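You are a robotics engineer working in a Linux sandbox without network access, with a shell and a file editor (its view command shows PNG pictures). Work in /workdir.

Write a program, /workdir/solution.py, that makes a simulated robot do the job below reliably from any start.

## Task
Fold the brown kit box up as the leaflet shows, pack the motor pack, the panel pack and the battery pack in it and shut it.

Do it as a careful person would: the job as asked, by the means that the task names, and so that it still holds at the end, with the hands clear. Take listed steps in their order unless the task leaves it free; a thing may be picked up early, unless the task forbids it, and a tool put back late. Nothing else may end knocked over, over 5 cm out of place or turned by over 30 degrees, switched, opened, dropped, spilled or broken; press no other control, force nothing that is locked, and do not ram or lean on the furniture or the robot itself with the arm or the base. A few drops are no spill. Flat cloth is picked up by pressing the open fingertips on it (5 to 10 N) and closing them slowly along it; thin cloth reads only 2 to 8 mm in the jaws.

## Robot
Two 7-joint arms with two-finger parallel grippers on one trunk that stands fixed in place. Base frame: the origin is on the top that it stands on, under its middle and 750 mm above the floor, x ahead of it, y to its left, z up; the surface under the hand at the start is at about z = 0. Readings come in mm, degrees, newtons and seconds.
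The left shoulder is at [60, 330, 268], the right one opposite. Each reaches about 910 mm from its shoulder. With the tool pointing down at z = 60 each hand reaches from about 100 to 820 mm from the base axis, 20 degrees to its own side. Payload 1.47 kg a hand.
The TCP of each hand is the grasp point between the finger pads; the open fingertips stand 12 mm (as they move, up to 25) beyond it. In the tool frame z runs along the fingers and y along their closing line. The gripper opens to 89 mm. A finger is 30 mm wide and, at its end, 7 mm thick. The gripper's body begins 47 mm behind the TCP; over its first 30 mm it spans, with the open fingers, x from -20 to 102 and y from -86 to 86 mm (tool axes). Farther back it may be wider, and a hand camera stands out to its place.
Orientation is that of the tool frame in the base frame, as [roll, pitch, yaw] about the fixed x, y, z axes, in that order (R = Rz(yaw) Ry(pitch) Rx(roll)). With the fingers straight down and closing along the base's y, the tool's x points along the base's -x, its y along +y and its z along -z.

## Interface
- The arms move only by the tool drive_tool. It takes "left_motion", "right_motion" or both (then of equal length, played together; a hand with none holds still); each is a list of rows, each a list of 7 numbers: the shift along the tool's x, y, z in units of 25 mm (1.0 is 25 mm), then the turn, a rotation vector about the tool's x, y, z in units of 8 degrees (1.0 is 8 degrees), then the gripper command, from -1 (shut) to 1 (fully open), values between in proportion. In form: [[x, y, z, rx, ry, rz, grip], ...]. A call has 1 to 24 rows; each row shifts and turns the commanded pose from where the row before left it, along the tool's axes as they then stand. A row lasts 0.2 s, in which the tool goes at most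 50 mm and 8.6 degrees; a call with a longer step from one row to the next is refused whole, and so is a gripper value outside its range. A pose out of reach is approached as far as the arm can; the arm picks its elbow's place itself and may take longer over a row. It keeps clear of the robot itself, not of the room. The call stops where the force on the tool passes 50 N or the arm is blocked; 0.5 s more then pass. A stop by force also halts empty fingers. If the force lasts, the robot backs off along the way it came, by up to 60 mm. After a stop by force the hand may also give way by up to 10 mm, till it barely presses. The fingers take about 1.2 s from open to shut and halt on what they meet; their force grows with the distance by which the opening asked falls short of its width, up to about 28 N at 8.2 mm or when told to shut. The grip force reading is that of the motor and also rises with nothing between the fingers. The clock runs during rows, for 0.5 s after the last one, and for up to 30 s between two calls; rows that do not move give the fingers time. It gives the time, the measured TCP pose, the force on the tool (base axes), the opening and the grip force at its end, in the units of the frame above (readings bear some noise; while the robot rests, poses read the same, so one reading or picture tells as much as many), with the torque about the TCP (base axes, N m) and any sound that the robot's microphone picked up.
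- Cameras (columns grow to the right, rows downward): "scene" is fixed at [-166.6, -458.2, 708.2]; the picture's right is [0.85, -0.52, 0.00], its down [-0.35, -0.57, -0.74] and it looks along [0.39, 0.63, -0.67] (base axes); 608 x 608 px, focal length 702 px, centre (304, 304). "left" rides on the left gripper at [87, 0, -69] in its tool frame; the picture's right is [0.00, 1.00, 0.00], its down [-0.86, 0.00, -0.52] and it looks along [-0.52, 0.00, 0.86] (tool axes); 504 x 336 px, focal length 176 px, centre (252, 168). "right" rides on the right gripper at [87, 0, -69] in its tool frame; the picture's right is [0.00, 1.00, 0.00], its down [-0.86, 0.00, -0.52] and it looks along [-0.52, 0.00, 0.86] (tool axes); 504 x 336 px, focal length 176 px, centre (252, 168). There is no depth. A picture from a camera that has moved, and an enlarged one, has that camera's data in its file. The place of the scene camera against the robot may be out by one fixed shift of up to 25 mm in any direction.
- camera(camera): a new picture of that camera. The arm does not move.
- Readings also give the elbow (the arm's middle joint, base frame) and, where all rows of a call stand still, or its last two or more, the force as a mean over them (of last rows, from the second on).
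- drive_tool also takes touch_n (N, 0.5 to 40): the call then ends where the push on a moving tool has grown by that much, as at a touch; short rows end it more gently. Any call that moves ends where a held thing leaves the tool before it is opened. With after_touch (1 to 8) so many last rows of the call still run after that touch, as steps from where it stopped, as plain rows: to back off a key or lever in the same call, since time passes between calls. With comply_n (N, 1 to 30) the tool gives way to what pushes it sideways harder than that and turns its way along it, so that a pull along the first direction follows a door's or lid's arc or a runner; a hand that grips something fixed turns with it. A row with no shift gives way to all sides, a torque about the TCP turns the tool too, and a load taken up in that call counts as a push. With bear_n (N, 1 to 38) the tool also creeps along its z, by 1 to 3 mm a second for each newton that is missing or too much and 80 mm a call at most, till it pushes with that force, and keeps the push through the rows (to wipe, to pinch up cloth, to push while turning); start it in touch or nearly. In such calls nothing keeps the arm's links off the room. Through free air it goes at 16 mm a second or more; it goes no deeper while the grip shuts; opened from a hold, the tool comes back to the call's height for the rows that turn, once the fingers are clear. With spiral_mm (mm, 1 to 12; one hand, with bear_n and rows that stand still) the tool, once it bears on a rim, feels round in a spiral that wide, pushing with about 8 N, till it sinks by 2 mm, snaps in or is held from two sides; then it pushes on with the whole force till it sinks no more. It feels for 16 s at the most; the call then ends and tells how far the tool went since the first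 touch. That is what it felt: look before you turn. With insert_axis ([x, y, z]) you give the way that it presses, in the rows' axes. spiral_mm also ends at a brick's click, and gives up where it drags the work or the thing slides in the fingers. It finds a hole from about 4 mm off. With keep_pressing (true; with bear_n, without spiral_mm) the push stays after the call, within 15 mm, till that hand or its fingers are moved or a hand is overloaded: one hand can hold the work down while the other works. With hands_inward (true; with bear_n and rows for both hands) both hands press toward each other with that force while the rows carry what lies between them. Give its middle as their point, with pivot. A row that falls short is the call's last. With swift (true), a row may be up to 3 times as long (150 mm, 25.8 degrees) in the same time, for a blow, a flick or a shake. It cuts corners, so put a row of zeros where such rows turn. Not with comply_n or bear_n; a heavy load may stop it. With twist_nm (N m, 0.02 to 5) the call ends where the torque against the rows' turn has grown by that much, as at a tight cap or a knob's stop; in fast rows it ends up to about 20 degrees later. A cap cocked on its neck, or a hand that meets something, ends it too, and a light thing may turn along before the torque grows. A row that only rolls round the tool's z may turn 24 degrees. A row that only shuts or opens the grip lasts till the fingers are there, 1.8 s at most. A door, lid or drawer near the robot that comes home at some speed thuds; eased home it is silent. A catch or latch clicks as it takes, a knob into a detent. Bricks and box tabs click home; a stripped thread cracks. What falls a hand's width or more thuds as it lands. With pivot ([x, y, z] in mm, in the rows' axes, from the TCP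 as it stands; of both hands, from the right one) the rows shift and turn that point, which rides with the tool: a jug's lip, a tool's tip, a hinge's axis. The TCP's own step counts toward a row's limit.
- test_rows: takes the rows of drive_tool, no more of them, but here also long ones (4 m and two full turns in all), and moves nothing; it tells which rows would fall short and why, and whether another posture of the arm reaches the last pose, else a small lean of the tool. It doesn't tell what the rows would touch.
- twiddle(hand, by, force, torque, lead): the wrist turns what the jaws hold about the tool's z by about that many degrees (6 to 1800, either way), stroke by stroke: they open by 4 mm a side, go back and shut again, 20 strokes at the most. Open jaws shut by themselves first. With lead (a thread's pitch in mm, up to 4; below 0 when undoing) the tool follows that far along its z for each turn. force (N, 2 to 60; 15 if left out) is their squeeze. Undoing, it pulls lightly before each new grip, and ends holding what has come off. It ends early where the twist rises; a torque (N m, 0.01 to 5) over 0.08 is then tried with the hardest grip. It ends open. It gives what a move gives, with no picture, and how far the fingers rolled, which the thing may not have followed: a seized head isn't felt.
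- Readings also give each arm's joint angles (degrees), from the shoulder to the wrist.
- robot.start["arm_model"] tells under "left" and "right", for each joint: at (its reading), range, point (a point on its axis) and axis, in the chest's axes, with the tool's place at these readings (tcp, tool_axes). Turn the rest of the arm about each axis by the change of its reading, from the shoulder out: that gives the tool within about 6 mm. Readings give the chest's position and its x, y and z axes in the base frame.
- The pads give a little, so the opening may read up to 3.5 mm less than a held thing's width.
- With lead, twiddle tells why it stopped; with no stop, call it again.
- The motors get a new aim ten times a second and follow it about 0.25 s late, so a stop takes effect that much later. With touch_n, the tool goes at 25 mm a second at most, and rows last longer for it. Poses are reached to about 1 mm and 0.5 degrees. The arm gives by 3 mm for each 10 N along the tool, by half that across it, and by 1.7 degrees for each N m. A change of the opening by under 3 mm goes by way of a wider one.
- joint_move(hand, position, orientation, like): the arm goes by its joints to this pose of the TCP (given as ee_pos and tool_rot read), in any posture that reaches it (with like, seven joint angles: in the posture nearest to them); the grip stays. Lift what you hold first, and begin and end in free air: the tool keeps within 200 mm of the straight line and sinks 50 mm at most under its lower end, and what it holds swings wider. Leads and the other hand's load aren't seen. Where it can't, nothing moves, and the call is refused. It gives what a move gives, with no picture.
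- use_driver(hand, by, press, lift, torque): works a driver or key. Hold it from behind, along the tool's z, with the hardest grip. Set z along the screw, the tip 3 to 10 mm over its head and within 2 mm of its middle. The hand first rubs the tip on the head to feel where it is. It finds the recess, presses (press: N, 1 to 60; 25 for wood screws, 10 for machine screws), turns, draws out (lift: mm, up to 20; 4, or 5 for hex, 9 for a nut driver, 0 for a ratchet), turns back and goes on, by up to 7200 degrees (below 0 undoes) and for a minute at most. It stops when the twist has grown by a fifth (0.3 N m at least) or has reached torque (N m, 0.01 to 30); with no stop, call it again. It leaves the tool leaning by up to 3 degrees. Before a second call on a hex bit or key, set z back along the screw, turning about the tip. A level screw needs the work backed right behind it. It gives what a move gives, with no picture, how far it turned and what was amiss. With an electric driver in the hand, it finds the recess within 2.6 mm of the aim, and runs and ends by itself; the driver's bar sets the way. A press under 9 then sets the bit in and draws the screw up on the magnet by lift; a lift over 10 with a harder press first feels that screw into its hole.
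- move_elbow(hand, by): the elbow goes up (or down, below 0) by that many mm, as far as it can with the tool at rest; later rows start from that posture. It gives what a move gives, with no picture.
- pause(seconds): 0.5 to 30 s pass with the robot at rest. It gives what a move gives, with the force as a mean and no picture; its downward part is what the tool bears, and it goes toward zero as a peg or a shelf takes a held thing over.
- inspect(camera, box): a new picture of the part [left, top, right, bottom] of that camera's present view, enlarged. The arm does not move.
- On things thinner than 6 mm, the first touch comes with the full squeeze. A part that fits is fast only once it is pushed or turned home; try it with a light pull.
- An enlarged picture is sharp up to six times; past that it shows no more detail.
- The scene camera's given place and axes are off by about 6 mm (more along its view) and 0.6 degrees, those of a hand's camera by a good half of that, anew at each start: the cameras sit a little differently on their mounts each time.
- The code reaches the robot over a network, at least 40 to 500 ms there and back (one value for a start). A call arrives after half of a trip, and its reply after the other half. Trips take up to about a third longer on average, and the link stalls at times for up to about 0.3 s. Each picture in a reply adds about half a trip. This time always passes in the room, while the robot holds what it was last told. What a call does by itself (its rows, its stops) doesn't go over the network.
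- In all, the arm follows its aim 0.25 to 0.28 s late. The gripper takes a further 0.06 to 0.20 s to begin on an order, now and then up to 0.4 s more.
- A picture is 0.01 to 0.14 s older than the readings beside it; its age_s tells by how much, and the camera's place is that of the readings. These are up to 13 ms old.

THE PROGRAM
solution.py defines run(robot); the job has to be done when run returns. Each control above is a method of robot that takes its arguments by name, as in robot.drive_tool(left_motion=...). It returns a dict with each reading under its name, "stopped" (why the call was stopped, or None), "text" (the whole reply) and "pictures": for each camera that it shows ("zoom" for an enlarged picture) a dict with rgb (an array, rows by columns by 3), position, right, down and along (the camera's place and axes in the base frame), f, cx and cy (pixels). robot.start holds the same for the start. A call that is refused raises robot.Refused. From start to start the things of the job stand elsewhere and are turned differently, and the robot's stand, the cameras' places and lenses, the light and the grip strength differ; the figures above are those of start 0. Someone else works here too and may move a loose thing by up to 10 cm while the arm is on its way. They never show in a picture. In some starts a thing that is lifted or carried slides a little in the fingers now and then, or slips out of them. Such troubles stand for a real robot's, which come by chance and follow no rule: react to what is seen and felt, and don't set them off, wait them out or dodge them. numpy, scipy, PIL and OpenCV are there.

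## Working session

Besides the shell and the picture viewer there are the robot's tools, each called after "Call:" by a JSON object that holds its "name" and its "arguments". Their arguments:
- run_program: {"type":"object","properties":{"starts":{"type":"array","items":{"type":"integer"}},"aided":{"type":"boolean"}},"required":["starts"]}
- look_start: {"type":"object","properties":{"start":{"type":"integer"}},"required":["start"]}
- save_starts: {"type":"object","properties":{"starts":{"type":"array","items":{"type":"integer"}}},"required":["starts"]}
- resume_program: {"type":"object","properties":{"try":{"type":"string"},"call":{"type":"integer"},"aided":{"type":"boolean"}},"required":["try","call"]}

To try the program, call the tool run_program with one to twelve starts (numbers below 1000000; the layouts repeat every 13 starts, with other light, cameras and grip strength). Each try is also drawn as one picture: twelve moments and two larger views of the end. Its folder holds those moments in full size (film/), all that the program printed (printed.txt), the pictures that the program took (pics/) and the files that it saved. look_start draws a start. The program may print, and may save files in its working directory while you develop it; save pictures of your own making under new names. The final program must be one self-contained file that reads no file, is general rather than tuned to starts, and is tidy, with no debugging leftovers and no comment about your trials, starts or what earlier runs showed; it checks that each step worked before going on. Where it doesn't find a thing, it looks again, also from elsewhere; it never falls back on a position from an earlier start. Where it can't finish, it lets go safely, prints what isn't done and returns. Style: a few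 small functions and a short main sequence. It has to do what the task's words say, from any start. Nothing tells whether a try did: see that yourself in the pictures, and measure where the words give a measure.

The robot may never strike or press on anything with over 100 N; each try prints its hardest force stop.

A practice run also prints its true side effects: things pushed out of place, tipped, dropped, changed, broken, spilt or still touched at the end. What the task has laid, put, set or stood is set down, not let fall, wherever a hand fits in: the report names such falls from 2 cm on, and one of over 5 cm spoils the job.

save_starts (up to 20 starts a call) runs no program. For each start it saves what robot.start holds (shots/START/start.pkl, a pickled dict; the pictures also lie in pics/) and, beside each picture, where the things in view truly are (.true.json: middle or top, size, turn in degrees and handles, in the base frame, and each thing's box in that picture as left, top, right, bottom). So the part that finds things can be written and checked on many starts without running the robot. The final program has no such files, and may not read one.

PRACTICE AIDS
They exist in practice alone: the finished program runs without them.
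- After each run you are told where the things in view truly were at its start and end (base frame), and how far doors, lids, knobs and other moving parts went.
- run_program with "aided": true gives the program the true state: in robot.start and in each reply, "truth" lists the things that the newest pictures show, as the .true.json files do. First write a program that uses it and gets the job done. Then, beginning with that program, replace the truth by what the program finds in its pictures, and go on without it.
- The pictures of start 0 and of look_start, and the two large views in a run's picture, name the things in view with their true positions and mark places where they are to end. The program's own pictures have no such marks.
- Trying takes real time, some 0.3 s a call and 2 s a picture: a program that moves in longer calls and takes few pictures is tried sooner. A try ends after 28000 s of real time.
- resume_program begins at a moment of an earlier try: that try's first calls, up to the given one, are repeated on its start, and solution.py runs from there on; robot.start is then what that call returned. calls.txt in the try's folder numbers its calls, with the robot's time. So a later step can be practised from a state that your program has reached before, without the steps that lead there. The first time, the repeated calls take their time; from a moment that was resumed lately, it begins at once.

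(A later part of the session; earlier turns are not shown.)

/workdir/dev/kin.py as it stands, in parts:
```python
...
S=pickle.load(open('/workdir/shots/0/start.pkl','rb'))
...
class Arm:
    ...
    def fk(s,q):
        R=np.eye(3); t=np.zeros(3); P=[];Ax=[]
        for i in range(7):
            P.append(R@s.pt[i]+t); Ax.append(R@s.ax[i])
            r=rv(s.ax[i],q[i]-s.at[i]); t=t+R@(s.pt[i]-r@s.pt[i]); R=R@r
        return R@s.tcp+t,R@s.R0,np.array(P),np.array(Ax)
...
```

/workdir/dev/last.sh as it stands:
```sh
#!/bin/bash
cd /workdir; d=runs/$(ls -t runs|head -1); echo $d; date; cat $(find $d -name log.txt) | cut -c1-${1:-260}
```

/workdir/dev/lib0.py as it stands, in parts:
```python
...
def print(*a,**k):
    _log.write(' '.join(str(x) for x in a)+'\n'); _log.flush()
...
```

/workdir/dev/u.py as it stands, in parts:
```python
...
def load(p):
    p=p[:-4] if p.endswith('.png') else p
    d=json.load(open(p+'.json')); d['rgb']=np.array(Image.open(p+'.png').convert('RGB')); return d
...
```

```bash
cd /workdir && dev/last.sh | grep -v "changed by as much"
```

```text
runs/017_start3
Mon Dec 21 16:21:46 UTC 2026
parked 5s  N[ 60.5 325.5 301.4] e[0. 0. 0.] F[-0.4  0.9  0. ] o0 j[-16 -42  -8 140  -5  82 -21] F[ 113.2 -175.7  250.8] e[0. 0. 0.] F[0.3 0.1 0.1] o0 j[ 70 -28 -12 139  -6  69 -28]  box[0 0 2] 0 t0
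place [-67.8  11.1   0. ] 5.0
dragged 13s  F[-55.2  -2.2  27.2] e[2.6 3.7 6.9] F[ 5.4 -1.  12.4] o0  box[-52  15   2] -3 t0
place [-14.2  -4.8   0. ] 14.3
dragged 19s  F[  6.6 -22.8  27.2] e[1.9 4.  6.9] F[ 3.   1.2 11.1] o0  box[-10   0   2] -1 t0
place [-4.  -4.3  0. ] 19.7
over 26s  N[-45.3 -57.8 174.2] e[0. 0. 0.] F[-0.3  0.7 -0.8] o0 j[ 138  -76  -40  166  -38   86 -157] F[ 204.6 -121.4  149.3] e[-0.1 -0.  -0.1] F[ 0.6  0.4 -0.7] o45 j[ 65  -8  -8 139  -1  48 -32]  box[0 0 2] 0 t0
hold 31s  N[-44.7 -59.8  27.2] e[0. 0. 0.] F[ 1.4  7.3 20.1] o0 j[ 139  -53  -74  177  -72   54 -151]  box[-1 -1  2] 0 t0
table 35s  F[132.4 -20.5  25.9] e[0. 0. 0.] F[0.9 0.1 1.1] o45 j[ 67  22   0 126   9  34 -14]  box[-1 -1  2] 0 t0
edge 37s  F[122.9 -19.7  25.8] e[0. 0. 0.] F[1.2 0.4 0. ] o45  box[-1 -1  2] 0 t0
  dz 0.6 off 1.7
over 2.6 38s  F[122.7 -20.   25.9] e[ 2.4  0.  -0. ] F[ 3.7  1.4 -0.3] o45  box[-1 -1  2] 0 t0
over 4.4 38s  F[122.4 -20.   26. ] e[ 3.8 -0.   0.1] F[ 5.2  1.2 -0.4] o46  box[-1 -1  2] 0 t0
over 5.6 39s  F[121.8 -20.1  25.9] e[ 4.5 -0.1 -0. ] F[7.  0.4 0.3] o47  box[-1 -1  2] 0 t0
over 6.6 40s  F[121.3 -20.1  25.8] e[ 5.1 -0.1 -0.1] F[8.8 0.4 1.8] o47  box[-2 -2  2] 0 t0
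first 43s  F[105.  -20.4  56.7] e[0. 0. 0.] F[ 0.3 -0.8 -0.3] o45 fs=12 box[-2 -2  2] 0 t0
released 44s  F[126.  -20.6  27.9] e[0. 0. 0.] F[0.5 0.2 1. ] o45 fs=12 box[-2 -2  2] 0 t0
   ! right hand out of reach, approached as far as the arm can: row 6 (row 6: the arm would meet the other arm; short by 3.0 mm and 0.0 degrees)
up 46s  F[108.9 -19.5  47.6] e[34.7  0.5 -5.9] F[12.5 -2.1  4.2] o48 j[ 69  19   1 126   7  36 -10] fs=40 box[-3 -2  2] 1 t0
   ! right hand out of reach, approached as far as the arm can: row 1 (row 1: the arm would meet the other arm; short by 21.0 mm and 0.0 degrees)
   ! stopped in row 5 (right hand): the force on the tool passed its limit at 50 N (the readings are from after the stop); the commanded pose is now the measured one
beside 49s  F[ 170.2 -117.8   25.1] e[0. 0. 0.] F[-1.  -0.2  2.9] o6 j[ 64   9  -2 146   1  26 -14] fs=21 box[ 0 -5  2] -2 t0
ear half 51s  F[  79.8 -102.5   34.5] e[0. 0. 0.] F[ 0.9 -0.6 -0.3] o0 fs=19 box[-48  16   2] -12 t0
ear in 52s  F[ 75.5 -85.   36.8] e[0. 0. 0.] F[ 1.4 -0.9  0.4] o0 j[ 71  11   4 141  -2  29   3] fs=20 box[-57  23   2] -11 t0
ear out 55s  F[  73.4 -125.5  117.2] e[0. 0. 0.] F[0.3 0.1 0.8] o0 fs=21 box[-57  23   2] -11 t0
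   ! right hand out of reach, approached as far as the arm can: row 2 (row 2: the arm would meet the other arm; short by 27.0 mm and 0.0 degrees)
beside 56s  F[ 85.6 -82.5 115.5] e[0. 0. 0.] F[-0.2  0.1  0. ] o0 j[ 69   0   5 138   0  43   0] fs=21 box[-57  23   2] -11 t0
   ! right hand out of reach, approached as far as the arm can: row 1 (row 1: the arm would meet the other arm; short by 9.0 mm and 0.0 degrees)
ear half 57s  F[ 85.3 -82.8 115.7] e[0. 0. 0.] F[ 0.5  0.  -0.5] o0 fs=21 box[-57  23   2] -11 t0
   ! right hand out of reach, approached as far as the arm can: row 1 (row 1: the arm would meet the other arm; short by 10.0 mm and 0.0 degrees)
ear in 57s  F[ 85.3 -82.7 115.7] e[0. 0. 0.] F[-0.3  0.3 -0.2] o0 j[ 69   0   5 138   0  43   0] fs=21 box[-57  23   2] -11 t0
   ! right hand out of reach, approached as far as the arm can: row 1 (row 1: the arm would meet the other arm; short by 14.0 mm and 0.0 degrees)
ear out 58s  F[ 85.3 -82.7 115.7] e[0. 0. 0.] F[-0.1 -1.1 -0.1] o0 fs=21 box[-57  23   2] -11 t0
   ! right hand out of reach, approached as far as the arm can: row 1 (row 1: the arm would meet the other arm; short by 28.0 mm and 0.0 degrees)
   ! right hand out of reach, approached as far as the arm can: row 1 (row 1: the arm would meet the other arm; short by 39.0 mm and 0.0 degrees)
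pinched 61s  F[ 85.  -82.4 116.2] e[0. 0. 0.] F[-0.8  0.1 -0.3] o0 j[ 69   0   5 138   0  43   0] fs=21 box[-57  23   2] -11 t0
carried 64s  F[ 87.1 -82.5 116.5] e[0. 0. 0.] F[-0.2  0.6  0. ] o0 j[ 61   7   1 128   0  45 -35] fs=21 box[-104   76    2] -34 t0
hold 74s  F[ 45.2 -30.1  24.3] e[0. 0. 0.] F[-5.1 -8.7 19.5] o0 j[ 68  22   2 126  -1  32 -26] fs=21 box[-104   76    2] -34 t0
table 76s  N[-131.3  -43.7   28.9] e[0. 0. 0.] F[-0.2 -0.1  1. ] o45 j[ 147  -30  -66  170  -58   39 -128] fs=21 box[-105   75    2] -34 t0
edge 78s  N[-119.5  -46.    29. ] e[0. 0. 0.] F[-0.3 -0.2  0.7] o45 fs=21 box[-104   75    2] -34 t0
  dz 3.6 off 5.1
over 2.9 79s  N[-116.   -45.8   28.8] e[0. 0. 0.] F[ 0.4 -1.  -0.8] o45 fs=20 box[-104   75    2] -33 t0
over 6.0 80s  N[-114.6  -45.6   28.8] e[-1.1 -0.6 -0.1] F[-1.1 -0.3  2.2] o45 fs=20 box[-103   75    2] -33 t0
over 8.6 81s  N[-111.2  -45.7   28.8] e[-0.3 -0.7 -0.1] F[-0.8  0.7  3.6] o45 fs=20 box[-102   75    2] -33 t0
over 11.4 82s  N[-108.8  -45.9   28.8] e[-0.7 -0.9 -0.1] F[-1.1  0.8  3.8] o45 fs=20 box[-102   75    2] -33 t0
over 14.0 83s  N[-106.2  -45.5   28.8] e[-0.7 -0.5 -0.1] F[-1.4  0.2  3. ] o45 fs=20 box[-101   75    2] -33 t0
first 85s  N[-95.7 -44.8  59.4] e[0. 0. 0.] F[ 0.2 -0.   1. ] o45 fs=20 box[-101   76    2] -33 t0
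released 87s  N[-121.6  -45.6   28.7] e[ 0.3 -0.6  1.3] F[-0.1  3.   3.6] o45 fs=20 box[-101   75    2] -33 t0
up 90s  N[-70.7 -44.7  52.6] e[0. 0. 0.] F[-0.9  0.9  0.8] o45 j[ 102  -27  -30  173  -33   34 -160] fs=20 box[-98  74   2] -33 t0
pinched 91s  N[-95.6 -40.1  39.2] e[0. 0. 0.] F[-0.4  0.6  0.3] o0 j[ 106  -24  -33  175  -28   29 -162] fs=20 box[-98  74   2] -33 t0
   ! right hand out of reach, approached as far as the arm can: row 3 (row 3: the arm would meet the other arm; short by 7.0 mm and 0.0 degrees)
F turned 98s  N[-95.6 -40.1  39.1] e[ 0.   0.  -0.1] F[-0.1 -0.2 -0.6] o0 j[ 106  -24  -33  175  -28   29 -162] F[   5.2 -159.3  123.3] e[0. 0. 0.] F[-0.3  0.5  0.6] o0 j[ 60 -18  -2 157  34  36 115] fs=20 box[-98  74   2] -33 t0
beside 100s  F[-109.7 -122.6   34.9] e[0. 0. 0.] F[-0.2  0.2 -0.8] o0 j[ 81  -1   8 160  76  13 100] fs=20 box[-98  74   2] -33 t0
ear half 101s  F[ -75.8 -112.    34.6] e[0. 0. 0.] F[-0.2 -0.3  0.3] o0 fs=20 box[-98  74   2] -33 t0
ear in 102s  F[-71.6 -91.3  34.3] e[0. 0. 0.] F[-0.4  0.7 -0.1] o0 j[ 78   4   5 153  68  15 102] fs=19 box[-98  74   2] -32 t0
ear out 105s  F[ -68.2 -132.6  114.6] e[0. 0. 0.] F[ 0.1  0.2 -0.1] o0 fs=19 box[-98  74   2] -32 t0
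```

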